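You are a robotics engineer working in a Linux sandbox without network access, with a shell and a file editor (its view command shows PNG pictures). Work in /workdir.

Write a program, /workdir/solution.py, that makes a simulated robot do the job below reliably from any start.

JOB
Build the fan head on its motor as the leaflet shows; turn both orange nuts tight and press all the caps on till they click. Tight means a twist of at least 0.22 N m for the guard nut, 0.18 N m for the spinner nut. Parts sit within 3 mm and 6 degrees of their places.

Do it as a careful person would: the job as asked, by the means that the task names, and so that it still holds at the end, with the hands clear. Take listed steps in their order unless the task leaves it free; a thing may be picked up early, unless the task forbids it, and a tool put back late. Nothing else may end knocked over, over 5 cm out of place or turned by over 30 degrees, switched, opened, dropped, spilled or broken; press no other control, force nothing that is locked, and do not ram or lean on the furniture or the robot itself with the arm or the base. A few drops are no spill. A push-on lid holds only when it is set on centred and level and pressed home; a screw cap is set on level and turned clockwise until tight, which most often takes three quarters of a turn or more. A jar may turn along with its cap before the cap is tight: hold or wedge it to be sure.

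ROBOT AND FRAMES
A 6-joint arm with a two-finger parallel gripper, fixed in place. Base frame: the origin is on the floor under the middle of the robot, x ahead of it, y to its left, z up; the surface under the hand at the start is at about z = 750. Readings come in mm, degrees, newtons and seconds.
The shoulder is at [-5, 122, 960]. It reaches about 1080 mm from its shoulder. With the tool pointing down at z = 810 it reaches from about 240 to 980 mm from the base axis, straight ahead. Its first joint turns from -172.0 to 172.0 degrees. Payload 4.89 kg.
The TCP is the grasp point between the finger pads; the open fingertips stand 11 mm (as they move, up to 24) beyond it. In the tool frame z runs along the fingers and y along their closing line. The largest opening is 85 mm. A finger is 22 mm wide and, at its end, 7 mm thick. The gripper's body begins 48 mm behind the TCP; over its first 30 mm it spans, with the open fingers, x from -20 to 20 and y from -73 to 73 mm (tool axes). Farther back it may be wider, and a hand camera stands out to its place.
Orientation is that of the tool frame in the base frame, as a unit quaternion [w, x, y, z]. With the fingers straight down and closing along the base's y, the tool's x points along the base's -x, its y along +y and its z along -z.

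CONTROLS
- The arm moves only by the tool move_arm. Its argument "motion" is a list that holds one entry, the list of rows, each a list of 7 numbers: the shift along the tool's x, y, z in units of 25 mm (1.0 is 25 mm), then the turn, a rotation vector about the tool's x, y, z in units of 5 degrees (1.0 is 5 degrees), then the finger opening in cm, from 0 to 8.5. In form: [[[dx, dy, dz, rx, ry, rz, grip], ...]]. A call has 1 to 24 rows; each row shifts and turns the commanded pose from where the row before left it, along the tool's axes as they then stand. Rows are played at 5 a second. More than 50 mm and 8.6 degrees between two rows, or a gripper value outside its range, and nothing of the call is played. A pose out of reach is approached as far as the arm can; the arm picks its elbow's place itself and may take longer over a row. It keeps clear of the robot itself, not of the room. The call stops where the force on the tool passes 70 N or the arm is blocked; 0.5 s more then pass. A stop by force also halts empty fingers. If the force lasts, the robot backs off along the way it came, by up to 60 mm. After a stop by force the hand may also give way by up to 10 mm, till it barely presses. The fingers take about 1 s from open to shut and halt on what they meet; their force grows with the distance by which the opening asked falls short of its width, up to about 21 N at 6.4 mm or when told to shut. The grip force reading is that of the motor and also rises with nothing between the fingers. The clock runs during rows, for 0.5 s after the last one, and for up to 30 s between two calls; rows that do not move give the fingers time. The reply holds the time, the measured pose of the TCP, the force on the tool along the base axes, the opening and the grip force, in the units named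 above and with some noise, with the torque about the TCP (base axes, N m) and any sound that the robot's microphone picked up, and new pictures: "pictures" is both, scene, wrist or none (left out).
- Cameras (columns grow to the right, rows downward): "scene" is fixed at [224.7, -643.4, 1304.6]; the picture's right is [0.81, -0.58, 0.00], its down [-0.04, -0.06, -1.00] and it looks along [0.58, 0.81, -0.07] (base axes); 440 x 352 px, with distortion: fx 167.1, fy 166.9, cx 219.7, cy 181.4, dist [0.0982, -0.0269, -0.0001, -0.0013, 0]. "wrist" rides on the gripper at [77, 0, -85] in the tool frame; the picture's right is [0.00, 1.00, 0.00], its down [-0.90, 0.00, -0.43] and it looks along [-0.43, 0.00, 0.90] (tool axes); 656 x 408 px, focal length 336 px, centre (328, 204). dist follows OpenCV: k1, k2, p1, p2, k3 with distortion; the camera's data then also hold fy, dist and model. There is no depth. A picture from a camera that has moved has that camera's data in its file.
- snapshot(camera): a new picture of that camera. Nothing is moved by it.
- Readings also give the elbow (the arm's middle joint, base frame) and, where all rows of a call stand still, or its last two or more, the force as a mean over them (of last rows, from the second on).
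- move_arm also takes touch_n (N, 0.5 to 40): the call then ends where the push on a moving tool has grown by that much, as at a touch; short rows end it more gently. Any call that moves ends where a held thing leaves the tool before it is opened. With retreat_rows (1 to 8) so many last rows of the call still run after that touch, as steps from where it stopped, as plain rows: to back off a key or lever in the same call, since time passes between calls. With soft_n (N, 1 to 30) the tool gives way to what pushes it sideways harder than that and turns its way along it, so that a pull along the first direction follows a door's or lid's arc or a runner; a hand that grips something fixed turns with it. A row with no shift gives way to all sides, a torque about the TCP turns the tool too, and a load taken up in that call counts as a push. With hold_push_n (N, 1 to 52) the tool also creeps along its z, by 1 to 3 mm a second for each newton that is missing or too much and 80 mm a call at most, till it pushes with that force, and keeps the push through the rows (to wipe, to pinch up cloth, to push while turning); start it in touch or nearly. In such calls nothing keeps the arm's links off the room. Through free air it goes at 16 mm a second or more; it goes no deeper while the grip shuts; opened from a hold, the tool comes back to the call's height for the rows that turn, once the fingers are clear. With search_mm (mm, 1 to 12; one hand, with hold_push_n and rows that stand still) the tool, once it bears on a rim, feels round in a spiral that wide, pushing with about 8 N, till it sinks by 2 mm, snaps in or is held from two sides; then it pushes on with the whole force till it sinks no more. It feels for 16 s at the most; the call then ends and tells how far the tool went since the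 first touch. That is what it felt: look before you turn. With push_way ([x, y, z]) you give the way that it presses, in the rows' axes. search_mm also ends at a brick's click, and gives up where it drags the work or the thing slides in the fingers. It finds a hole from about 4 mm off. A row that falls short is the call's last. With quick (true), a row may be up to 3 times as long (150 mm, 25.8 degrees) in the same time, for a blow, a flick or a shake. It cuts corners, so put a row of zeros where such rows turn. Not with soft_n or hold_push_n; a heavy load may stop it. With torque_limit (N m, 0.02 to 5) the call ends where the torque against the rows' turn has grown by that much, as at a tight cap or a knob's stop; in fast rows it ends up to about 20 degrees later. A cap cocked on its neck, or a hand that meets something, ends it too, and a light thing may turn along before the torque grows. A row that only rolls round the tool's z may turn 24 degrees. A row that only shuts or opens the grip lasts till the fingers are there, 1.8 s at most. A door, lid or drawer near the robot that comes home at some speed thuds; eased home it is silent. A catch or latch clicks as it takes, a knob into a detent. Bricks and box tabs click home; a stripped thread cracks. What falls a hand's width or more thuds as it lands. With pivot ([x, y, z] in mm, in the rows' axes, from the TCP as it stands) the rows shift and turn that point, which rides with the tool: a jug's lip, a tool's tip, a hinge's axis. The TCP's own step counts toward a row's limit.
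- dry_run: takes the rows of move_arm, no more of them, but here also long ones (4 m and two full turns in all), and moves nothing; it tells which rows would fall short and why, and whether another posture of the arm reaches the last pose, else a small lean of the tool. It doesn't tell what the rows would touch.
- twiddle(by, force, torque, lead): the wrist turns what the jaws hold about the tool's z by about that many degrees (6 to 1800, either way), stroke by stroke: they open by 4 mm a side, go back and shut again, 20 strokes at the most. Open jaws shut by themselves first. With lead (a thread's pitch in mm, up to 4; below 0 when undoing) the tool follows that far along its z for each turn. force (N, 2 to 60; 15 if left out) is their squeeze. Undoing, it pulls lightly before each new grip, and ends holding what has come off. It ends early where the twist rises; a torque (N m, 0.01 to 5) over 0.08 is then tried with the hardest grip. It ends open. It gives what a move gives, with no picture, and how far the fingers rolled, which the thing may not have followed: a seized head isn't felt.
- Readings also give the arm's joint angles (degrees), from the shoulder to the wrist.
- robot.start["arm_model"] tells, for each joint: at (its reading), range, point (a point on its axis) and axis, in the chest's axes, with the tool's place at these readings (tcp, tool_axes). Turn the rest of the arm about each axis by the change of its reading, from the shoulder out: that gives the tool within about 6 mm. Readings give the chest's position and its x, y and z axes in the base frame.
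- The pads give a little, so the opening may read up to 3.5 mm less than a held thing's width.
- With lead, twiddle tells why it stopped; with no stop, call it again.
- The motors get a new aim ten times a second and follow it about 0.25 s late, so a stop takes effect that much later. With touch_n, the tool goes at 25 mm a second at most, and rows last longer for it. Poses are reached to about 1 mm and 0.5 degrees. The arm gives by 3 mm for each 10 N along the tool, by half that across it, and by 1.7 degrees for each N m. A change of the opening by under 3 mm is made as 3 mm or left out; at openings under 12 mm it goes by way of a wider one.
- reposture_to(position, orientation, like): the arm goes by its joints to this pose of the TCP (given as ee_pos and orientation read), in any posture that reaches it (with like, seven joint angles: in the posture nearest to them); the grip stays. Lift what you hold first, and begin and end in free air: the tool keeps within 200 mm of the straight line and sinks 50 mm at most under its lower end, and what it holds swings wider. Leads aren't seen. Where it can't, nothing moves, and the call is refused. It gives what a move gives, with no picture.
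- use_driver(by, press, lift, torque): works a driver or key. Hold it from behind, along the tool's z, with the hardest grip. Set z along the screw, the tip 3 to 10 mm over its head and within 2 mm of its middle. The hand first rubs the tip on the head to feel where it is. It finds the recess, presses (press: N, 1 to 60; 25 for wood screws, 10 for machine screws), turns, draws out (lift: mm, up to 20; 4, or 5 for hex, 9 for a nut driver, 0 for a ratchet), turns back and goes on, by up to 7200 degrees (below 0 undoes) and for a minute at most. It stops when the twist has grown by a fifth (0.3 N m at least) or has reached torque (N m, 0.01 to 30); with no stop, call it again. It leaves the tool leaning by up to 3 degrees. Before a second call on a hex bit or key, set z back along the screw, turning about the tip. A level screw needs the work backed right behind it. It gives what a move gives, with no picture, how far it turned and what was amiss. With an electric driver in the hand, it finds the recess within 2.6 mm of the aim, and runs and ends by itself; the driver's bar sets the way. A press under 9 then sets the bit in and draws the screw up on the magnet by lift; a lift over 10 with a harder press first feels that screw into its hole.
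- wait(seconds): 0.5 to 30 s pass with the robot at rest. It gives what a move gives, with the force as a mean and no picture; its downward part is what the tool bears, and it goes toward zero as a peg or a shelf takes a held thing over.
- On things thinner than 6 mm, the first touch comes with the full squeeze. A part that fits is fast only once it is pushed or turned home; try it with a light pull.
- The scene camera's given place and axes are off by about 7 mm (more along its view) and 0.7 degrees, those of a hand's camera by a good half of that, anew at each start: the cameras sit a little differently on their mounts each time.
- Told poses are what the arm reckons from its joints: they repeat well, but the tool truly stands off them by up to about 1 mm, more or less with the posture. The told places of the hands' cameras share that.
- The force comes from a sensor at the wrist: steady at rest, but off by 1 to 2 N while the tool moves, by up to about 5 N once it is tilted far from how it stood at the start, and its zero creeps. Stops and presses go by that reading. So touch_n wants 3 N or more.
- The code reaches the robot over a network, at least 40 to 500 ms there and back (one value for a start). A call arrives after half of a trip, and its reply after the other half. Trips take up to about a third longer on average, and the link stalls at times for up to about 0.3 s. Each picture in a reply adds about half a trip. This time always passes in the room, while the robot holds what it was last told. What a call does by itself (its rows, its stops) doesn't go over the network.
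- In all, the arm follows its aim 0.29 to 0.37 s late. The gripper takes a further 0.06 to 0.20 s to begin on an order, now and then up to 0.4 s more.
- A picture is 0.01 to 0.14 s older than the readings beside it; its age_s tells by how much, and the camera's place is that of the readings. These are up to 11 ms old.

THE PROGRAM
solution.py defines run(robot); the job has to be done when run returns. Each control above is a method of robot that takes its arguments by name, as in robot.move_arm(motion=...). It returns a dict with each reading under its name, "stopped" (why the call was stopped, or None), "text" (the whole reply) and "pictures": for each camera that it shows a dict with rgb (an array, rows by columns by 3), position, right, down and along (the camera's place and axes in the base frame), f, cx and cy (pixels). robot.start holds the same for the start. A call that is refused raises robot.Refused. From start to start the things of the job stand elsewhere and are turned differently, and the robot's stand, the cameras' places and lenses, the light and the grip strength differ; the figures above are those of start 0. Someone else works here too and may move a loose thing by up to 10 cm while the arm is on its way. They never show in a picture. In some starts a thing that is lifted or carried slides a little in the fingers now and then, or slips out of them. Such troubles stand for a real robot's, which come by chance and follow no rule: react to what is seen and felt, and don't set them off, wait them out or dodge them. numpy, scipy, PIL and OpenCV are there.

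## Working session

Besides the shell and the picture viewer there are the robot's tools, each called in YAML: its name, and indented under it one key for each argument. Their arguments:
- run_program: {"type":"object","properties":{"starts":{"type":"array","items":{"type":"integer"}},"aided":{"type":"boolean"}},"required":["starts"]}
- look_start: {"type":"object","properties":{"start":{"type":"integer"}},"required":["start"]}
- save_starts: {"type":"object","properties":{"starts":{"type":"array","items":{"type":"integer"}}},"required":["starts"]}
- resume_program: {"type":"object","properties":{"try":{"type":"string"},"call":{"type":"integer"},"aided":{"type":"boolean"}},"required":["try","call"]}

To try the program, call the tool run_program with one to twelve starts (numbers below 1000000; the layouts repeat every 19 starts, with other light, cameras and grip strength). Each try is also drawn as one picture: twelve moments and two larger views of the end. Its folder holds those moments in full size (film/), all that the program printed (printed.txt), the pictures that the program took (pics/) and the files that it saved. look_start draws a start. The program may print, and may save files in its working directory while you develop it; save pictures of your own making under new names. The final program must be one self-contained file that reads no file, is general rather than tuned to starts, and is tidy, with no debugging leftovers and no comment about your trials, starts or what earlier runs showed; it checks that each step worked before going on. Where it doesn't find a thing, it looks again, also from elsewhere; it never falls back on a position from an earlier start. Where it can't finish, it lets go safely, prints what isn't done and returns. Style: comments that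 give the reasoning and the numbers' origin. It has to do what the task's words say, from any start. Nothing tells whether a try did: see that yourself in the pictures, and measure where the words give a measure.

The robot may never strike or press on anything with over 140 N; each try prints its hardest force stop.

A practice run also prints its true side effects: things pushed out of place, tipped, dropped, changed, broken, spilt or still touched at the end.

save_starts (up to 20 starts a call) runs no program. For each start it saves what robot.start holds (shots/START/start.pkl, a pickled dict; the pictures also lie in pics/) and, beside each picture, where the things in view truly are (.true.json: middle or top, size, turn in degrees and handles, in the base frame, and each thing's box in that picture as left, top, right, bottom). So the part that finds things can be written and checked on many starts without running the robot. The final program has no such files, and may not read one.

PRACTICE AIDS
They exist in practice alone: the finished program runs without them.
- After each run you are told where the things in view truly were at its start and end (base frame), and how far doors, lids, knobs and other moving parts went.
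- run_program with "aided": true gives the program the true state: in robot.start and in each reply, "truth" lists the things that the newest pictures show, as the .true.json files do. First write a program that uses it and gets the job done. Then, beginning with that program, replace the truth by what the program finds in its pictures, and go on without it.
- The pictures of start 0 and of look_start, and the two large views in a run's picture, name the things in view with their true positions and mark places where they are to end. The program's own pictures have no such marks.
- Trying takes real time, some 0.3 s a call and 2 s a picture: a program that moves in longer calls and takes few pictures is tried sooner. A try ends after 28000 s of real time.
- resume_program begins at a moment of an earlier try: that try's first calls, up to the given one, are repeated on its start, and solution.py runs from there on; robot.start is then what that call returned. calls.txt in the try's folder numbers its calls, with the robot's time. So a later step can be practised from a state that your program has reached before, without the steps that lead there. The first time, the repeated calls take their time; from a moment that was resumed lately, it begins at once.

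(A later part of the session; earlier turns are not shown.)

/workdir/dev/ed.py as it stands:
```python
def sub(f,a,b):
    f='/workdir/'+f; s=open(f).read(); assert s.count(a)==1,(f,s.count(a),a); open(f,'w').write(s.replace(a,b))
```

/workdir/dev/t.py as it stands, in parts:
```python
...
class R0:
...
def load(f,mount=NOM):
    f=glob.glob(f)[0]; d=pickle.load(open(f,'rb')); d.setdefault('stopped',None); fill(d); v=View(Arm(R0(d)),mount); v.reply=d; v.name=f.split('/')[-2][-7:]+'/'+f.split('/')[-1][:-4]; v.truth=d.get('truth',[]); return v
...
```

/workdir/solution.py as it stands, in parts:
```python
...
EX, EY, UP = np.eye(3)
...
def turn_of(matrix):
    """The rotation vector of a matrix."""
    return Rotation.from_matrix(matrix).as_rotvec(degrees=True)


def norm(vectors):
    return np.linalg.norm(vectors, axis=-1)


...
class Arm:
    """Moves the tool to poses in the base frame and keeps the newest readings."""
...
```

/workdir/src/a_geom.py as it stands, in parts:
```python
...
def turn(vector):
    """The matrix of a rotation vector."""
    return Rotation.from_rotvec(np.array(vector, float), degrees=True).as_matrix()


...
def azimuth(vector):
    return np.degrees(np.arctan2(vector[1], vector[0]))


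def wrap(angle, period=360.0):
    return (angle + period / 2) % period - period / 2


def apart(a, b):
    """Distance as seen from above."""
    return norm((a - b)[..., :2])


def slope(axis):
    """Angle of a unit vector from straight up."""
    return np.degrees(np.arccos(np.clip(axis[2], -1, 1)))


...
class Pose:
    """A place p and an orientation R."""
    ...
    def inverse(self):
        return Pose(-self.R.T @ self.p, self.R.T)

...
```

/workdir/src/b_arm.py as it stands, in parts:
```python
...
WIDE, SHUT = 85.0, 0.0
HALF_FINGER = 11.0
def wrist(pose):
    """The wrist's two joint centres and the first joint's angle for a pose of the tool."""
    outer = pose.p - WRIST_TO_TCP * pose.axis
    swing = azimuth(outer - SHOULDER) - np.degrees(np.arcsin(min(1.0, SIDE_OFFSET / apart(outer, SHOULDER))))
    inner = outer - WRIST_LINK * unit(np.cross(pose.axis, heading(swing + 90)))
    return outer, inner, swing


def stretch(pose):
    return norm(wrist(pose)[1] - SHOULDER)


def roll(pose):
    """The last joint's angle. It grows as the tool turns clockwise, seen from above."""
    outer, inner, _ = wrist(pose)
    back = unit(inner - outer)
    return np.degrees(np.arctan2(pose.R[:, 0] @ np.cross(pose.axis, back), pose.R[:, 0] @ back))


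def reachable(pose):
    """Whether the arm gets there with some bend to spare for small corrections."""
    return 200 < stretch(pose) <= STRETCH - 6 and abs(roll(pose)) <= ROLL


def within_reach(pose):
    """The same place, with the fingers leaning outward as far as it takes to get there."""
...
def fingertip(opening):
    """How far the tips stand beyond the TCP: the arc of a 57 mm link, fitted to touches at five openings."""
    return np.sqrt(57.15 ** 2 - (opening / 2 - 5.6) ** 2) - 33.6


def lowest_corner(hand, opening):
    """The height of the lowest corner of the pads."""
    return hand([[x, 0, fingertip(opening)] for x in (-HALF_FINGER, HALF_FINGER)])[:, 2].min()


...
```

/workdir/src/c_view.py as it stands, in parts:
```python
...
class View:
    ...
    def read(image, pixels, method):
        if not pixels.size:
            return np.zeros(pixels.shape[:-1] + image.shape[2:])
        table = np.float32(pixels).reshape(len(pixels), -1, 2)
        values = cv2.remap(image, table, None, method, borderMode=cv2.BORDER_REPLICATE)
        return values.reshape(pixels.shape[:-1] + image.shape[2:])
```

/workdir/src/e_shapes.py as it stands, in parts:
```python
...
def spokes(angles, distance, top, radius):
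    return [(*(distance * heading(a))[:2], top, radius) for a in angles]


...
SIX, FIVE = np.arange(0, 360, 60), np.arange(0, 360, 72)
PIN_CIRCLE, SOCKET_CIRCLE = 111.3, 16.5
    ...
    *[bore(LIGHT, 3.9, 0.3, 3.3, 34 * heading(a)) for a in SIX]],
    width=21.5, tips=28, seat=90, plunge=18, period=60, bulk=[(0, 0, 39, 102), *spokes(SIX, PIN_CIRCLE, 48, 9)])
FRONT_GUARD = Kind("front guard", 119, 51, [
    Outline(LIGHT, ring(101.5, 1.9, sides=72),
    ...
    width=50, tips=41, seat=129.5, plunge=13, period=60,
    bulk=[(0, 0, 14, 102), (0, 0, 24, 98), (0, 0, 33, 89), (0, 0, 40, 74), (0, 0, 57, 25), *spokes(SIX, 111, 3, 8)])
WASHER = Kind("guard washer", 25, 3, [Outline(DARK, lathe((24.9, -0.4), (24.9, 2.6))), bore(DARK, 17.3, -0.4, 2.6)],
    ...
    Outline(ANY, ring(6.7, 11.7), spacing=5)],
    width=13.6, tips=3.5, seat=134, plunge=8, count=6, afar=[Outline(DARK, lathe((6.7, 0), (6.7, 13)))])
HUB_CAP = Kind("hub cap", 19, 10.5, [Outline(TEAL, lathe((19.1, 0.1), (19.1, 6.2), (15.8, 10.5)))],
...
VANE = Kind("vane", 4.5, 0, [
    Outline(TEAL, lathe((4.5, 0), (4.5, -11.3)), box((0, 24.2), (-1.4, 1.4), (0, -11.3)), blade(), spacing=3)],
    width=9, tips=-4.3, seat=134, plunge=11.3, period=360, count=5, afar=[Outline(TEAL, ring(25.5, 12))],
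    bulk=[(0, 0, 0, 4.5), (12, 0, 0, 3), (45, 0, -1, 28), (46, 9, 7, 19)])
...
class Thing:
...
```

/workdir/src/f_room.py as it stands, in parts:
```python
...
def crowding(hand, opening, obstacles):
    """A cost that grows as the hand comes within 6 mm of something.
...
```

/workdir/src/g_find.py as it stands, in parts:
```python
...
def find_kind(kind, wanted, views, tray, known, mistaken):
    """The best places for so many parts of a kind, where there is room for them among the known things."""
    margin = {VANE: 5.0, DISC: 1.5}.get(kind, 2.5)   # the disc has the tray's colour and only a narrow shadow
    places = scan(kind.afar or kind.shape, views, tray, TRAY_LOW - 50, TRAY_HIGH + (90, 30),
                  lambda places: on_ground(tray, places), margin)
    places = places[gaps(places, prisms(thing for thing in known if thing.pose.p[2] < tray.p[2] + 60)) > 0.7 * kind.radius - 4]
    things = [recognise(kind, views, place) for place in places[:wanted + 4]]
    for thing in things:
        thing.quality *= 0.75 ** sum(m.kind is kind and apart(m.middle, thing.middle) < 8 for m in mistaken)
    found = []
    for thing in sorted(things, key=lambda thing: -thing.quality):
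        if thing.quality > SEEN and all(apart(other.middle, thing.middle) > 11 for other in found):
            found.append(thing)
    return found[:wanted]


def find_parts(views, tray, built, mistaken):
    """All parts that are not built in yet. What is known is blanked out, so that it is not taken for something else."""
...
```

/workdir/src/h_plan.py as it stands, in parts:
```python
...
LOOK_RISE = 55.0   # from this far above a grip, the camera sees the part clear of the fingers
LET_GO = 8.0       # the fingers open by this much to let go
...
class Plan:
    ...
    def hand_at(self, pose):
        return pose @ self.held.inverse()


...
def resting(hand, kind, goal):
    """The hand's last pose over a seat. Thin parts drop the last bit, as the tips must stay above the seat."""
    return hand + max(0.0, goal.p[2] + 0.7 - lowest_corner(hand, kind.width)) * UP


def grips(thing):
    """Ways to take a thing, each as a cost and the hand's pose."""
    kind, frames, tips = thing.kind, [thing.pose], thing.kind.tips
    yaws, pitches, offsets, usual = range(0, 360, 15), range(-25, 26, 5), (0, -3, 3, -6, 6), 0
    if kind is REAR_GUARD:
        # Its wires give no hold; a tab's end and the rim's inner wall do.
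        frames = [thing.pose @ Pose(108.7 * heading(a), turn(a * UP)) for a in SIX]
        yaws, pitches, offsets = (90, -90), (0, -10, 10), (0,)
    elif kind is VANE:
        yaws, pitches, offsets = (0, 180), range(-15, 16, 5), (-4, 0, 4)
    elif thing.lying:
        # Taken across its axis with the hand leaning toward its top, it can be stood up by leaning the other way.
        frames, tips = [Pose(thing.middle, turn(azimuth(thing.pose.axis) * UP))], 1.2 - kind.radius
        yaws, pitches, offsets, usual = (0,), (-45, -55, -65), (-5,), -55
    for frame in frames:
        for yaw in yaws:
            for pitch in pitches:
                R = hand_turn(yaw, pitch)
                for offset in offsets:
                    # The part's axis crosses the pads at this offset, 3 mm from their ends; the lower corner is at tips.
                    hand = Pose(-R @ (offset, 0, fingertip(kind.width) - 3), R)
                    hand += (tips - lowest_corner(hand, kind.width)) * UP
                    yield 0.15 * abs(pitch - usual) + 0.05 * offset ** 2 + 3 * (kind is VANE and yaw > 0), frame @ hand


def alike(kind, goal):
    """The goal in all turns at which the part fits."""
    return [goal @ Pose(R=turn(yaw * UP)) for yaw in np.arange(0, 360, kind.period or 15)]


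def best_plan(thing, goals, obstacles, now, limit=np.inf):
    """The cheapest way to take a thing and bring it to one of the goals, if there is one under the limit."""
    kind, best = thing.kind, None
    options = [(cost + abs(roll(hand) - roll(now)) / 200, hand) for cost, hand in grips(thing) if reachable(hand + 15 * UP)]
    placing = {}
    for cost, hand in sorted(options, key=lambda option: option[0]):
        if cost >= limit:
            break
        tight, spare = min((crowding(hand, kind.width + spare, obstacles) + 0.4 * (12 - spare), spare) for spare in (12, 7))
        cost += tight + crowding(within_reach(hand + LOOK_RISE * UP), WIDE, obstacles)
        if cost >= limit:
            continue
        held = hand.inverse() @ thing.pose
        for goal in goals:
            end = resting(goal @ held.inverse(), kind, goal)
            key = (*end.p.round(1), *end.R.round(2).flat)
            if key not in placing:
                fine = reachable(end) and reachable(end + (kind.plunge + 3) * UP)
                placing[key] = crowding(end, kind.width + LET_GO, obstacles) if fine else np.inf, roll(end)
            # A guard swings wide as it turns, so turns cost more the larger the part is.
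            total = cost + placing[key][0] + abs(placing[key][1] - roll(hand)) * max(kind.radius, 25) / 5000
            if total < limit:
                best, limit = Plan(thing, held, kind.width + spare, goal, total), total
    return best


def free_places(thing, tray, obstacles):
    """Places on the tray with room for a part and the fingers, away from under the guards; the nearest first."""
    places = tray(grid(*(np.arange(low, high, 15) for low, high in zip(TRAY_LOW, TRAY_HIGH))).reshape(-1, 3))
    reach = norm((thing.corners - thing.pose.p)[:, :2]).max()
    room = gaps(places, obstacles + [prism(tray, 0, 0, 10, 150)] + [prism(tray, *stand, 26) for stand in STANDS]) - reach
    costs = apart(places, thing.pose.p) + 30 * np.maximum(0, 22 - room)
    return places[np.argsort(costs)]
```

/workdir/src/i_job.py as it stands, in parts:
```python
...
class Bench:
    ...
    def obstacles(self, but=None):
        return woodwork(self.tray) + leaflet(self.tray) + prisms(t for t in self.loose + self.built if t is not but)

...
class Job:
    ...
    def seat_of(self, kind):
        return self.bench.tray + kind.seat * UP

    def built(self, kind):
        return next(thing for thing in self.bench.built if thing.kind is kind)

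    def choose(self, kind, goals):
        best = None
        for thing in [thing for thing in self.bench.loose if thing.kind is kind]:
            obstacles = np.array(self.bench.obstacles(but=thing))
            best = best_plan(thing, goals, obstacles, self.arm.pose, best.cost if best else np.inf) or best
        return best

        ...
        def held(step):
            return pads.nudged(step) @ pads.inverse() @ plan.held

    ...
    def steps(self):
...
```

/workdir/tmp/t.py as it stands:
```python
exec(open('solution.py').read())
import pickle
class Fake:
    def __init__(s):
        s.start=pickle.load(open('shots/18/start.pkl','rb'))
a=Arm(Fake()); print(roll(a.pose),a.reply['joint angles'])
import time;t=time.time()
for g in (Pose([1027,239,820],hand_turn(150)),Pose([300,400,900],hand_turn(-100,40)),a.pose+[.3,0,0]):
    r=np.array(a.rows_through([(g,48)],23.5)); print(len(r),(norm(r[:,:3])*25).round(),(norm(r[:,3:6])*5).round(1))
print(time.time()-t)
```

```bash
cd /workdir && python - <<'E'
exec(open('/workdir/dev/ed.py').read())
sub('src/g_find.py',"places[:wanted + 4]]","places[:12 if kind is DISC else wanted + 4]]")
E
cat > dev/tplan.py <<'E'
exec(open('/workdir/dev/t.py').read())
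MM,D=pickle.load(open('tmp/dims.pk','rb')); MM={k:Pose(*m) for k,m in MM.items()}
def show(h): return f'yaw {wrap(azimuth(h.R[:,1])-90):4.0f} lean {slope(-h.axis):2.0f} camz {h.R[2,0]:+.2f} roll {roll(h):4.0f} st {stretch(h):.0f}'
for s in map(int,sys.argv[1:]):
    vs=[load(f,MM[s]) for f in sorted(glob.glob(f'runs/011_start{s}/survey*.pkl'))]
    K=pickle.load(open(f'runs/011_start{s}/known.pk','rb')); m=[t for t in K if t['name']=='motor housing'][0]['centre']
    tray=Pose([m[0],m[1],758],turn(-45*UP)); job=Job(R0(vs[1].reply)); b=job.bench; b.tray=tray; b.built=[Thing(MOTOR,tray)]; b.loose=find_parts(vs,tray,b.built,[])
    def install(kind,goal=None,twist=0):
        goal=goal or job.seat_of(kind); t0=time.time(); p=job.choose(kind,alike(kind,goal))
        if not p: print(s,kind.name,'NO PLAN',round(time.time()-t0,1)); b.built.append(Thing(kind,goal)); return
        print(s,kind.name.ljust(12),f'{time.time()-t0:.1f}s cost {p.cost:4.1f}',tray.inverse()(p.thing.middle).round(),'L'*int(p.thing.lying),'held',p.held.p.round(1),p.opening,show(p.hand_at(p.thing.pose)),'->',show(p.hand_at(p.goal)))
        b.loose.remove(p.thing); b.built.append(Thing(kind,p.goal)); job.arm.pose=p.hand_at(p.goal)
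    job.install=install
    for t in b.loose:
        if t.kind in (GUARD_NUT,HUB,SPINNER) and apart(t.middle,tray.p)<148:
            pl=free_places(t,tray,b.obstacles(but=t))[:3]; p=job.choose(t.kind,[g for q in pl for g in alike(t.kind,Pose(q))]); print('move',t.kind.name,tray.inverse()(t.middle).round(),tray.inverse()(p.goal.p),round(p.cost,1),show(p.hand_at(t.pose))); t.pose=p.goal
    for n,f in job.steps()[1:]: f()
E
python dev/tplan.py 5 18
```

```text
move spinner nut [ 90. -14.  11.] [ 200. -110.    0.] 0.2 yaw   90 lean  0 camz +0.00 roll  -67 st 770
5 rear guard   0.0s cost  0.3 [-313.   -5.   26.]  held [   0.  -108.7   51.3] 33.5 yaw   75 lean  0 camz +0.00 roll  -18 st 761 -> yaw   45 lean  0 camz +0.00 roll   -9 st 780
5 guard washer NO PLAN 0.9
5 guard nut NO PLAN 1.7
5 drive collar NO PLAN 3.3
5 vane hub NO PLAN 0.2
5 vane         0.2s cost  5.0 [-140. -150.   15.]  held [-0.  -0.  20.2] 21 yaw   45 lean  5 camz +0.09 roll   -8 st 597 -> yaw  -45 lean  5 camz -0.09 roll   75 st 788
5 vane         0.1s cost  5.2 [ -70. -150.   15.]  held [ 0.1 -0.  21.1] 21 yaw   46 lean  1 camz -0.01 roll  -15 st 571 -> yaw   27 lean 10 camz -0.17 roll    2 st 758
5 vane         0.1s cost  5.1 [ 140. -150.   15.]  held [ 0.1  0.  21.1] 21 yaw   46 lean  0 camz +0.00 roll  -32 st 614 -> yaw   99 lean 10 camz -0.17 roll  -71 st 774
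5 vane         0.1s cost  5.7 [   0. -150.   15.]  held [-0.   0.  20.2] 21 yaw   45 lean  5 camz +0.08 roll  -19 st 601 -> yaw  171 lean  5 camz -0.09 roll -142 st 795
5 vane         0.0s cost  6.4 [  70. -151.   15.]  held [-0.  -0.  20.2] 21 yaw   45 lean  5 camz +0.09 roll  -25 st 616 -> yaw -117 lean  5 camz -0.09 roll  147 st 797
5 clamp disc   0.4s cost  2.4 [155. -10.  12.]  held [-2.7  0.  20.5] 64 yaw  105 lean  5 camz -0.09 roll  -87 st 785 -> yaw  105 lean  5 camz -0.09 roll  -77 st 779
5 spinner nut  0.3s cost  0.0 [ 200. -110.   11.]  held [ 0.   0.  25.8] 41.6 yaw   90 lean  0 camz +0.00 roll  -77 st 711 -> yaw  105 lean  0 camz +0.00 roll  -76 st 794
5 front guard  0.1s cost  2.8 [313.  -5.  26.]  held [12.1  0.  62.3] 62 yaw   45 lean 15 camz -0.26 roll  -36 st 796 -> yaw   75 lean 15 camz -0.26 roll  -48 st 744
5 rim cap      18.1s cost 11.6 [ 300. -163.    7.]  held [ 7.1 -0.  29.2] 25.6 yaw   30 lean 25 camz -0.42 roll  -26 st 609 -> yaw   15 lean 25 camz -0.42 roll   13 st 789
5 rim cap      11.3s cost  8.0 [-262. -196.    7.]  held [-7.1 -0.  29.2] 25.6 yaw   30 lean 25 camz +0.42 roll   13 st 693 -> yaw -105 lean 25 camz +0.42 roll  137 st 787
5 rim cap      7.5s cost  6.3 [ 204. -194.    7.]  held [ 7.3  0.  27.7] 25.6 yaw -135 lean 10 camz -0.17 roll  147 st 675 -> yaw  -45 lean 10 camz -0.17 roll   69 st 800
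5 rim cap      3.5s cost  4.5 [ 252. -202.    7.]  held [-4.4 -0.  29.8] 25.6 yaw -135 lean 10 camz -0.17 roll  144 st 698 -> yaw  -45 lean 10 camz -0.17 roll   85 st 786
5 rim cap      1.5s cost  8.0 [-321. -222.   -1.]  held [-0.3  0.  32.7] 25.6 yaw   45 lean 25 camz -0.42 roll    8 st 475 -> yaw   75 lean 25 camz -0.42 roll  -57 st 620
5 rim cap      0.0s cost 11.3 [-192. -239.   -1.] L held [-0.4 -0.  25.9] 20.6 yaw   36 lean 45 camz +0.71 roll    3 st 733 -> yaw   30 lean 45 camz -0.71 roll    1 st 512
5 hub cap      3.9s cost 10.1 [ 365. -165.   11.]  held [-0.1  0.  27. ] 50 yaw    0 lean 20 camz -0.34 roll    2 st 654 -> yaw   30 lean 20 camz -0.34 roll   -1 st 709
18 rear guard   0.0s cost  0.3 [-312.   -5.   26.]  held [  -0.  -108.7   51.3] 33.5 yaw   75 lean  0 camz +0.00 roll  -25 st 731 -> yaw   45 lean  0 camz +0.00 roll  -15 st 785
18 guard washer NO PLAN 0.9
18 guard nut NO PLAN 1.8
18 drive collar NO PLAN 4.8
18 vane hub NO PLAN 0.1
18 vane         0.2s cost  5.1 [-140. -150.   15.]  held [ 0.1  0.  21.1] 21 yaw   45 lean  1 camz -0.00 roll  -17 st 575 -> yaw  -45 lean 10 camz -0.17 roll   69 st 798
18 vane         0.1s cost  4.8 [  -0. -150.   16.]  held [-0.   0.  20.2] 21 yaw   46 lean  5 camz +0.09 roll  -27 st 623 -> yaw   27 lean  5 camz -0.09 roll   -4 st 798
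18 vane         0.1s cost  5.1 [  70. -150.   16.]  held [ 0.1  0.  21.1] 21 yaw   45 lean  1 camz -0.00 roll  -33 st 623 -> yaw   99 lean 10 camz -0.17 roll  -78 st 794
18 vane         0.1s cost  5.7 [ 140. -150.   16.]  held [ 3.8 -0.  21.8] 21 yaw   45 lean 20 camz +0.34 roll  -32 st 742 -> yaw  171 lean 10 camz +0.17 roll -146 st 756
18 vane         0.0s cost  6.6 [ -70. -150.   15.]  held [ 4.   0.  20.5] 21 yaw   46 lean 15 camz +0.26 roll  -20 st 660 -> yaw -117 lean  5 camz +0.09 roll  138 st 769
18 clamp disc   0.3s cost  3.4 [155. -10.  12.]  held [ 1.4  0.  21.9] 64 yaw   90 lean 15 camz -0.26 roll  -80 st 801 -> yaw  105 lean 15 camz -0.26 roll  -86 st 788
18 spinner nut  0.4s cost  0.8 [155. -83.  11.]  held [ 0.6  0.  26.7] 41.6 yaw   90 lean  5 camz -0.09 roll  -80 st 750 -> yaw  105 lean  5 camz -0.09 roll  -84 st 805
18 front guard  0.1s cost  4.4 [312.  -4.  26.]  held [20.4  0.  61. ] 62 yaw   30 lean 25 camz -0.42 roll  -24 st 802 -> yaw   60 lean 25 camz -0.42 roll  -39 st 716
18 rim cap      17.0s cost 14.7 [ 303. -189.    7.]  held [ 4.6  0.  30.4] 25.6 yaw   30 lean 25 camz -0.42 roll  -33 st 645 -> yaw   15 lean 25 camz -0.42 roll    7 st 804
18 rim cap      12.8s cost  8.0 [ 300. -163.    7.]  held [-7.1  0.  29.2] 25.6 yaw  -75 lean 25 camz +0.42 roll   66 st 781 -> yaw -105 lean 25 camz +0.42 roll  131 st 804
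18 rim cap      9.6s cost  8.6 [-335. -195.    7.]  held [-7.1 -0.  29.2] 25.6 yaw   15 lean 25 camz +0.42 roll   24 st 676 -> yaw  135 lean 25 camz +0.42 roll -114 st 802
18 rim cap      5.1s cost  4.7 [-315. -227.   -1.]  held [-4.4 -0.  29.8] 25.6 yaw   45 lean 10 camz -0.17 roll   -2 st 496 -> yaw  -45 lean 10 camz -0.17 roll   78 st 785
18 rim cap      2.7s cost  4.4 [-206. -227.   -1.]  held [-4.4  0.  29.8] 25.6 yaw   45 lean 10 camz -0.17 roll  -13 st 486 -> yaw   75 lean 10 camz -0.17 roll  -61 st 700
18 rim cap      1.4s cost  7.9 [ 241. -222.   -1.]  held [-0.3 -0.  32.7] 25.6 yaw   45 lean 25 camz -0.42 roll  -49 st 590 -> yaw   15 lean 25 camz -0.42 roll   10 st 594
18 hub cap      2.4s cost 10.1 [ 365. -165.   11.]  held [-0.1  0.  27. ] 50 yaw  -15 lean 20 camz -0.34 roll   13 st 718 -> yaw   15 lean 20 camz -0.34 roll    8 st 729
```

```bash
cd /workdir && python - <<'E'
exec(open('/workdir/dev/ed.py').read())
sub('src/e_shapes.py',"period=60, bulk=[(0, 0, 39, 102), *spokes(SIX, PIN_CIRCLE, 48, 9)])","period=60,\n    bulk=[(0, 0, 3, 102), *spokes(range(0, 360, 20), 82, 39, 21), *spokes(SIX, PIN_CIRCLE, 48, 9)])")
sub('src/e_shapes.py',"(0, 0, 57, 25), *spokes(SIX, 111, 3, 8)])","(0, 0, 51, 25), (0, 0, 57, 6),\n          *spokes(SIX, 111, 3, 8)])")
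sub('src/e_shapes.py',"width=13.6, tips=3.5","width=13.6, tips=5")
sub('src/h_plan.py','''                    # The part's axis crosses the pads at this offset, 3 mm from their ends; the lower corner is at tips.
                    hand = Pose(-R @ (offset, 0, fingertip(kind.width) - 3), R)
                    hand += (tips - lowest_corner(hand, kind.width)) * UP
                    yield 0.15 * abs(pitch - usual) + 0.05 * offset ** 2 + 3 * (kind is VANE and yaw > 0), frame @ hand
''','''                    # The part's axis crosses the pads' ends at this offset. A leaning pad has to stay higher.
                    hand = Pose(tips * UP - R @ (offset, 0, fingertip(kind.width)), R)
                    rise = max(0.0, floor - lowest_corner(hand, kind.width))
                    cost = 0.15 * abs(pitch - usual) + 0.05 * offset ** 2 + 0.3 * rise ** 2
                    yield cost + 3 * (kind is VANE and yaw > 0), frame @ (hand + rise * UP)
''')
sub('src/h_plan.py',"kind, frames, tips = thing.kind, [thing.pose], thing.kind.tips","kind, frames, tips, floor = thing.kind, [thing.pose], thing.kind.tips, min(1.0, thing.kind.tips - 0.7)")
sub('src/h_plan.py','''        frames, tips = [Pose(thing.middle, turn(azimuth(thing.pose.axis) * UP))], 1.2 - kind.radius
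        yaws, pitches, offsets, usual = (0,), (-45, -55, -65), (-5,), -55
''','''        frames = [Pose(thing.middle - kind.radius * UP + 2 * thing.pose.axis, turn(azimuth(thing.pose.axis) * UP))]
        yaws, pitches, offsets, usual, tips = (0,), (-45, -55, -65), (-HALF_FINGER,), -55, floor
''')
s=open('src/h_plan.py').read()
a=s.index('def best_plan'); b=s.index('def free_places')
s=s[:a]+'''def placings(kind, held, goals, obstacles):
    """The ways to bring a part that is held like this to one of the goals: cost, roll and pose of the hand."""
    for goal in goals:
        hand = goal @ held.inverse()
        if reachable(hand) and reachable(hand + (kind.plunge + 3) * UP):
            yield crowding(resting(hand, kind, goal), kind.width + LET_GO, obstacles), roll(hand), hand


def best_plan(thing, goals, obstacles, now, limit=np.inf):
    """The cheapest way to take a thing and bring it to one of the goals, if there is one under the limit."""
    kind, best, ends, rolled = thing.kind, None, {}, roll(now)
    for cost, hand in sorted(grips(thing), key=lambda option: option[0]):
        if cost >= limit:
            break
        held = hand.inverse() @ thing.pose
        grip = (*held.p.round(1), *(held.R.flatten() if kind.period else held.axis).round(2))
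        if grip not in ends:
            ends[grip] = list(placings(kind, held, goals, obstacles))
        if not any(cost + end[0] < limit for end in ends[grip]) or not reachable(hand + 15 * UP):
            continue
        tight, spare = min((crowding(hand, kind.width + spare, obstacles) + 0.4 * (12 - spare), spare) for spare in (12, 7))
        taken = roll(hand)
        cost += tight + crowding(within_reach(hand + LOOK_RISE * UP), WIDE, obstacles) + abs(taken - rolled) / 200
        for crowded, placed, end in ends[grip]:
            # A guard swings wide as it turns, so turns cost more the larger the part is.
            total = cost + crowded + abs(placed - taken) * max(kind.radius, 25) / 5000
            if total < limit:
                best, limit = Plan(thing, held, kind.width + spare, end @ held, total), total
    return best


'''+s[b:]
open('src/h_plan.py','w').write(s)
sub('dev/tplan.py',"    job.install=install\n","""    job.install=install
    for t in b.loose:
        if t.kind is VANE: u=tray.inverse()(t.pose.p)[0]; t.pose=tray@Pose((u-3.5,-192.6,31),turn(90*UP)@turn(21*EY)@turn(-20*EX))
""")
E
python dev/tplan.py 16 18
```

```text
move spinner nut [104. -90.  11.] [170. -80.   0.] 0.0 yaw   45 lean  0 camz +0.00 roll  -35 st 640
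16 rear guard   0.0s cost  0.1 [-331.   56.   26.]  held [  0.  108.7  51.3] 33.5 yaw   74 lean  0 camz +0.00 roll  -36 st 774 -> yaw   45 lean  0 camz +0.00 roll  -32 st 743
16 guard washer 0.2s cost  1.4 [-155.   70.   10.]  held [ 0.   0.  18.7] 62 yaw  -45 lean  0 camz +0.00 roll   77 st 733 -> yaw  -60 lean  0 camz +0.00 roll   80 st 702
16 guard nut    0.2s cost  0.9 [-155.  -15.    7.]  held [ 0.4  0.  25.2] 61.5 yaw  -30 lean  5 camz -0.09 roll   62 st 642 -> yaw  -45 lean  5 camz -0.09 roll   67 st 700
16 drive collar 0.7s cost 17.3 [-155.  -86.   11.]  held [ 0.   0.  23.9] 31 yaw  -30 lean  0 camz +0.00 roll   59 st 580 -> yaw  -45 lean  0 camz +0.00 roll   65 st 708
16 vane hub     0.4s cost  0.8 [154.  70.   8.]  held [ 0.   0.  23.9] 63.6 yaw -152 lean  0 camz +0.00 roll  165 st 804 -> yaw  -81 lean  0 camz +0.00 roll  101 st 709
16 vane         0.2s cost  4.8 [ 133. -151.   11.]  held [-0.4  0.  19.5] 21 yaw   52 lean 25 camz +0.28 roll  -37 st 583 -> yaw   99 lean  5 camz -0.09 roll  -79 st 710
16 vane         0.1s cost  6.1 [  67. -151.   11.]  held [-0.5  0.  20.5] 21 yaw   52 lean 22 camz +0.20 roll  -34 st 542 -> yaw  171 lean 10 camz -0.17 roll -152 st 739
16 vane         0.1s cost  6.7 [  -3. -151.   11.]  held [-0.5  0.  20.5] 21 yaw   52 lean 22 camz +0.20 roll  -28 st 527 -> yaw -117 lean 10 camz -0.17 roll  139 st 740
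16 vane         0.1s cost  6.5 [-143. -151.   11.]  held [-0.5  0.  20.5] 21 yaw   52 lean 22 camz +0.20 roll  -14 st 520 -> yaw  -45 lean 10 camz -0.17 roll   67 st 703
16 vane         0.0s cost  6.0 [ -72. -151.   11.]  held [-0.5  0.  20.5] 21 yaw   52 lean 22 camz +0.20 roll  -21 st 519 -> yaw   27 lean 10 camz -0.17 roll   -7 st 680
16 clamp disc NO PLAN 0.8
16 spinner nut  0.1s cost  0.0 [170. -80.  11.]  held [ 0.   0.  25.8] 41.6 yaw   15 lean  0 camz +0.00 roll   -9 st 678 -> yaw   30 lean  0 camz +0.00 roll  -10 st 718
16 front guard  0.4s cost  1.1 [312.  -6.  26.]  held [ 3.6 -0.  61. ] 62 yaw   15 lean  5 camz -0.09 roll  -13 st 795 -> yaw   45 lean  5 camz -0.09 roll  -25 st 700
16 rim cap      1.8s cost  4.3 [-386. -183.    7.]  held [ 6.4 -0.  28.5] 25.6 yaw   60 lean  5 camz -0.09 roll  -10 st 493 -> yaw   15 lean  5 camz -0.09 roll    5 st 801
16 rim cap      2.5s cost  3.7 [ 299. -163.    7.]  held [ 6.   0.  28.5] 25.6 yaw    0 lean  0 camz +0.00 roll   -5 st 689 -> yaw   75 lean  0 camz +0.00 roll  -48 st 798
16 rim cap      2.6s cost  3.8 [ 242. -228.   -1.]  held [-6.   0.  28.5] 25.6 yaw   45 lean  0 camz +0.00 roll  -52 st 592 -> yaw  135 lean  0 camz +0.00 roll -122 st 752
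16 rim cap      2.2s cost  4.4 [  38. -228.   -1.]  held [-6.   0.  28.5] 25.6 yaw   45 lean  0 camz +0.00 roll  -38 st 483 -> yaw  -45 lean  0 camz +0.00 roll   73 st 694
16 rim cap      1.4s cost  4.0 [-133. -229.   -1.]  held [ 6.   0.  28.5] 25.6 yaw -135 lean  0 camz +0.00 roll  158 st 435 -> yaw -105 lean  0 camz +0.00 roll  117 st 641
16 rim cap      0.7s cost  4.2 [-380. -225.   -1.]  held [-6.   0.  28.5] 25.6 yaw   45 lean  0 camz +0.00 roll    5 st 463 -> yaw   15 lean  0 camz +0.00 roll    6 st 608
16 hub cap      0.1s cost  0.1 [ 364. -165.   11.]  held [ 0.  0. 23.] 50 yaw  -15 lean  0 camz +0.00 roll    7 st 725 -> yaw   15 lean  0 camz +0.00 roll    5 st 728
18 rear guard   0.0s cost  0.3 [-312.   -5.   26.]  held [  -0.  -108.7   51.3] 33.5 yaw   75 lean  0 camz +0.00 roll  -25 st 731 -> yaw   45 lean  0 camz +0.00 roll  -15 st 785
18 guard washer 0.3s cost  3.6 [-155.   70.   11.]  held [ 0.1  0.  19.9] 62 yaw  -90 lean 10 camz +0.17 roll  122 st 803 -> yaw  -90 lean 10 camz +0.17 roll  110 st 773
18 guard nut    0.2s cost  1.1 [-155.  -15.    7.]  held [ 0.4  0.  25.2] 61.5 yaw  -30 lean  5 camz -0.09 roll   64 st 741 -> yaw  -45 lean  5 camz -0.09 roll   69 st 795
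18 drive collar 0.4s cost 18.1 [-155.  -86.   11.]  held [ 0.1  0.  24.2] 31 yaw  -30 lean  5 camz -0.09 roll   63 st 672 -> yaw  -45 lean  5 camz -0.09 roll   69 st 797
18 vane hub NO PLAN 1.7
18 vane         0.1s cost  6.3 [-142. -151.   11.]  held [-0.5  0.  20.5] 21 yaw   52 lean 22 camz +0.20 roll  -13 st 618 -> yaw  -45 lean 10 camz -0.17 roll   69 st 798
18 vane         0.0s cost  6.1 [  68. -151.   11.]  held [-0.5  0.  20.5] 21 yaw   52 lean 22 camz +0.20 roll  -30 st 638 -> yaw   27 lean 10 camz -0.17 roll   -4 st 774
18 vane         0.0s cost  6.0 [ 138. -151.   11.]  held [-0.5  0.  20.5] 21 yaw   52 lean 22 camz +0.20 roll  -35 st 658 -> yaw   99 lean 10 camz -0.17 roll  -78 st 794
18 vane         0.1s cost  8.0 [  -2. -151.   11.]  held [-4.   0.  19.2] 21 yaw   52 lean 29 camz +0.36 roll  -19 st 667 -> yaw  171 lean  0 camz -0.00 roll -148 st 797
18 vane         0.0s cost  8.8 [ -72. -151.   11.]  held [-4.   0.  19.2] 21 yaw   52 lean 29 camz +0.36 roll  -14 st 662 -> yaw -117 lean  0 camz -0.00 roll  139 st 796
18 clamp disc   0.3s cost  4.4 [155. -10.  12.]  held [ 3.2  0.  20.6] 64 yaw   90 lean 15 camz -0.26 roll  -80 st 802 -> yaw  105 lean 15 camz -0.26 roll  -86 st 788
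18 spinner nut  0.1s cost  0.8 [155. -83.  11.]  held [ 0.3  0.  25.8] 41.6 yaw   90 lean  5 camz -0.09 roll  -80 st 750 -> yaw  105 lean  5 camz -0.09 roll  -84 st 804
18 front guard  1.4s cost  4.4 [312.  -4.  26.]  held [17.3  0.  57.3] 62 yaw   30 lean 25 camz -0.42 roll  -24 st 801 -> yaw   60 lean 25 camz -0.42 roll  -39 st 714
18 rim cap      0.8s cost 16.5 [ 300. -163.    7.]  held [ 8.1  0.  28.1] 25.6 yaw   30 lean 25 camz -0.42 roll  -31 st 667 -> yaw   30 lean 25 camz -0.42 roll   -8 st 804
18 rim cap      0.8s cost  8.5 [-335. -195.    7.]  held [-8.1 -0.  28.1] 25.6 yaw   45 lean 25 camz +0.42 roll   -0 st 697 -> yaw -105 lean 25 camz +0.42 roll  131 st 804
18 rim cap      1.4s cost  9.1 [ 303. -189.    7.]  held [-8.1  0.  28.1] 25.6 yaw   75 lean 25 camz +0.42 roll  -68 st 791 -> yaw  135 lean 25 camz +0.42 roll -114 st 802
18 rim cap      2.8s cost  4.3 [-206. -227.   -1.]  held [-6.  -0.  28.5] 25.6 yaw   45 lean  0 camz +0.00 roll  -12 st 531 -> yaw  -45 lean  0 camz +0.00 roll   75 st 790
18 rim cap      2.6s cost  4.1 [-315. -227.   -1.]  held [-6.   0.  28.5] 25.6 yaw   45 lean  0 camz +0.00 roll   -2 st 541 -> yaw   75 lean  0 camz +0.00 roll  -59 st 730
18 rim cap      1.4s cost  8.4 [ 241. -222.   -1.]  held [-6.  -0.  28.5] 25.6 yaw   45 lean  0 camz +0.00 roll  -45 st 675 -> yaw   15 lean  0 camz +0.00 roll    9 st 701
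18 hub cap      0.1s cost  0.9 [ 365. -165.   11.]  held [ 0.1  0.  23.2] 50 yaw  -15 lean  5 camz -0.09 roll   12 st 778 -> yaw   15 lean  5 camz -0.09 roll    8 st 797
```

```bash
cd /workdir && df -h . | tail -1; ls runs/014_start0/pics | head -6; ls runs/011_start5/pics | head -8; head -5 runs/011_start5/calls.txt; tail -3 runs/014_start0/calls.txt; cat runs/011_start5/pics/00[12]_wrist.json | head -c 900; python - <<'E'
import pickle,cv2,glob,numpy as np
d=pickle.load(open('/workdir/runs/011_start5/survey_01.pkl','rb'))
for f in sorted(glob.glob('/workdir/runs/011_start5/pics/*wrist.png'))[:3]: print(f,np.abs(cv2.imread(f)[:,:,::-1].astype(int)-d['pictures']['wrist']['rgb']).max())
print(d['pictures']['wrist'].keys()); print(d['text'])
E
```

```text
/dev/vda        252G  1.8G   80G   3% /
075_wrist.json
075_wrist.png
077_wrist.json
077_wrist.png
079_wrist.json
079_wrist.png
000_scene.json
000_scene.png
000_wrist.json
000_wrist.png
001_wrist.json
001_wrist.png
002_wrist.json
002_wrist.png
1 4.9 s move_arm
2 7.8 s move_arm
3 10.9 s move_arm
4 13.7 s move_arm
5 18.3 s move_arm
173 536.2 s move_arm
174 537.3 s move_arm
175 538.9 s move_arm
{"position": [794.4, 121.8, 1136.7], "right": [-0.7071, 0.7071, 0.0026], "down": [0.6389, 0.6374, 0.4307], "along": [0.3029, 0.3062, -0.9025], "f": 335.9, "cx": 328.0, "cy": 204.0, "age_s": 0.089}{"position": [638.8, 278.7, 1134.7], "right": [-0.707, 0.7072, -0.004], "down": [0.6363, 0.6385, 0.4331], "along": [0.3088, 0.3036, -0.9014], "f": 335.9, "cx": 328.0, "cy": 204.0, "age_s": 0.113}/workdir/runs/011_start5/pics/000_wrist.png 195
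/workdir/runs/011_start5/pics/001_wrist.png 0
/workdir/runs/011_start5/pics/002_wrist.png 192
dict_keys(['position', 'right', 'down', 'along', 'f', 'cx', 'cy', 'age_s', 'rgb'])
clock: 4.9
ee_pos: [847.7, 175.9, 1050.9]
orientation: [-0.002, -0.383, 0.924, 0.001]
force: [-0.5, 0.4, 0.5]
ft_torque: [-0.06, -0.05, 0.0]
opening: 0.0
grasp_force: 30.0
joint angles: [3.0, 46.2, 0.0, 38.1, 84.1, 89.9, -42.0]
elbow: [366.0, 23.0, 1254.1]
joints allow a turn about the tool's z of: [210.0, -130.0]
chest position: [-0.0, -0.1, 960.2]
chest axes: [[1.0, -0.0001, 0.0], [0.0001, 1.0, 0.0], [0.0, 0.0, 1.0]]
```

```bash
cd /workdir && python - <<'E'
exec(open('/workdir/dev/ed.py').read())
sub('src/h_plan.py',"range(-25, 26, 5), (0, -3, 3, -6, 6), 0","range(-35, 36, 5), (0, -3, 3, -6, 6, -8, 8), 0")
E
cat > dev/wrap.py <<'E'


# ---- development wrapper
import pickle,time,base64,traceback
np.set_printoptions(suppress=True,precision=1,linewidth=200,legacy='1.25')
LOG={'calls':{},'states':{},'ev':[]}; N=[CALL0]; JOB=[None]; KINDS={k.name:k for k in PARTS+[MOTOR]}; BRIEF=[]
def say(*a): print(f'{N[0]:4d} {JOB[0].arm.reply["clock"]:6.0f}',*a)
def pp(p): return (p.p.tolist(),p.R.tolist())
def up_(p): return Pose(p[0],np.array(p[1]))
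def pt(t): return (t.kind.name,pp(t.pose),float(t.quality))
def ut(t): return Thing(KINDS[t[0]],up_(t[1]),t[2])
def loc(p): return JOB[0].bench.tray.inverse()(p)
def truth_of(t):
    T=[x for x in JOB[0].arm.reply.get('truth') or [] if x['name'].endswith(t.kind.name)]
    if not T: return ''
    m=t.pose([33.5,0,-5]) if t.kind is VANE else t.middle; x=min(T,key=lambda x:norm(np.array(x['centre'])-m))
    return f" err {m-x['centre']} tilt {x['tilt']}"+(f" dyaw {wrap(t.pose.yaw-x['yaw'],t.kind.period):.1f}" if t.kind.period else '')
def fmt(x):
    if isinstance(x,Thing): return f'<{x.kind.name} {loc(x.pose.p)} yaw {x.pose.yaw:.1f} tilt {slope(x.pose.axis):.1f} q {x.quality:.2f}{truth_of(x)}>'
    if isinstance(x,Kind): return x.name
    if isinstance(x,Pose): return f'({loc(x.p)} yaw {wrap(azimuth(x.R[:,1])-90):.0f} lean {min(slope(-x.axis),slope(x.axis)):.0f})'
    if isinstance(x,Plan): return f'plan cost {x.cost:.1f} held {x.held.p} w {x.opening} {fmt(x.hand_at(x.thing.pose))} -> {fmt(x.hand_at(x.goal))}'
    if isinstance(x,(float,np.floating)): return f'{x:.2f}'
    if isinstance(x,(list,tuple,View)): return ''
    return str(x)
def watch(cls,name,after=None,before=None):
    if not hasattr(cls,name): return
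    f=getattr(cls,name)
    def g(s,*a,**k):
        if before: before(s,*a,**k)
        try: r=f(s,*a,**k)
        except Trouble as e: say('  !!',name,e); BRIEF.append(f'{N[0]}:{name}:{str(e)[:60]}'); raise
        say(' ',name,*[fmt(x) for x in a[:1]],'=>',fmt(r),after(s,r) if after else ''); return r
    setattr(cls,name,g)
_note=Arm.note
def note(s,r):
    _note(s,r)
    if JOB[0]: N[0]+=1
    d={k:v for k,v in r.items() if k!='pictures'}
    if 'wrist' in (r.get('pictures') or {}): d['pictures']={'wrist':{k:v for k,v in r['pictures']['wrist'].items() if k!='rgb'}}
    LOG['calls'][N[0]]=d
    if JOB[0]:
        keys=('clock','ee_pos','orientation','force','mean force','ft_torque','opening','grasp_force','joint','elbow','chest','picture','truth')
        extra=[l[:110] for l in r['text'].split('\n') if l.strip() and not l.strip().startswith(keys)]
        if extra: say('      ',loc(s.pose.p),'F',r['force'],'w',s.opening,' / '.join(extra))
Arm.note=note
class Enough(Exception): pass
def snap(s,kind,*a,**k):
    b=s.bench; LOG['states'][N[0]]=dict(mount=pp(b.mount),tray=pp(b.tray),loose=[pt(t) for t in b.loose],built=[pt(t) for t in b.built],asked=s.arm.asked)
    say('INSTALL',kind.name,len(b.built),'cpu %.0f'%time.process_time())
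    if len(b.built)>UPTO: raise Enough
def hold_before(s,*a): s.was=s.plan.held
def hold_after(s,r):
    p=s.plan; d=p.held@s.was.inverse(); t=Thing(p.thing.kind,s.arm.pose@p.held); LOG['ev'].append((N[0],'hold',pt(t),pp(s.arm.pose@s.was)))
    return f'moved {p.held.p-s.was.p} turned {turn_of(d.R)}'+truth_of(t)
def seen_after(tag):
    def f(s,r):
        if r: LOG['ev'].append((N[0],tag,pt(r)))
        else: BRIEF.append(f'{N[0]}:{tag} none')
        return ''
    return f
def flag(tag,bad):
    def f(s,r):
        if bad(r): BRIEF.append(f'{N[0]}:{tag}')
        return f'w {s.arm.opening}'
    return f
watch(Bench,'measure_motor',lambda s,r:f'{s.tray.p} yaw {s.tray.yaw:.2f} q {s.built[0].quality:.2f} mount {s.mount.p}')
watch(Bench,'survey',lambda s,r:''.join('\n            '+fmt(t) for t in s.loose))
watch(Bench,'inspect',seen_after('inspect')); watch(Bench,'which_way_round'); watch(Bench,'check_seat',seen_after('seat'))
watch(Job,'choose'); watch(Job,'grasp',flag('grasp failed',lambda r:not r)); watch(Job,'check_hold',hold_after,hold_before); watch(Job,'lower',flag('lower short',lambda r:r>2.5)); watch(Job,'press'); watch(Job,'wring'); watch(Job,'put_on')
_install=Job.install; SKIP=[0]
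def install(s,*a,**k):
    if SKIP[0]>0: SKIP[0]-=1; return
    snap(s,*a,**k); return _install(s,*a,**k)
Job.install=install
_init=Job.__init__
def init(s,robot):
    _init(s,robot); JOB[0]=s
    if STATE:
        b=s.bench; b.mount,b.tray=up_(STATE['mount']),up_(STATE['tray']); b.loose=[ut(t) for t in STATE['loose']]; b.built=[ut(t) for t in STATE['built']]; s.arm.asked=STATE['asked']
        s.prepare=lambda:None; SKIP[0]=len(b.built)-1
Job.__init__=init
_run=run
def run(robot):
    try: _run(robot)
    except Enough: print('enough')
    except Exception: print(traceback.format_exc()[-900:])
    b=JOB[0].bench; LOG['mount']=pp(b.mount); LOG['tray']=pp(b.tray); pickle.dump(LOG,open('log.pk','wb'))
    print('\n'*60+'built',len(b.built)-1,'clicks',JOB[0].arm.clicks,'cpu %.0f'%time.process_time(),BRIEF[:14])
E
cat > dev/mk.py <<'E'
"""mk.py final | mk.py UPTO [run call]"""
import sys,glob,pickle
src=''.join(open(f).read() for f in sorted(glob.glob('/workdir/src/*.py')))
if sys.argv[1]!='final':
    st,call=None,0
    if len(sys.argv)>2:
        call=int(sys.argv[3]); st=pickle.load(open(f'/workdir/runs/{sys.argv[2]}/log.pk','rb'))['states'][call]; st['asked']=float(st['asked'])
    src+=f'\n\nUPTO={sys.argv[1]}\nCALL0={call}\nSTATE={st!r}\n'+open('/workdir/dev/wrap.py').read()
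compile(src,'solution.py','exec'); open('/workdir/solution.py','w').write(src); print(len(src.splitlines()),'lines')
E
python dev/mk.py 2
```

```text
1400 lines
```

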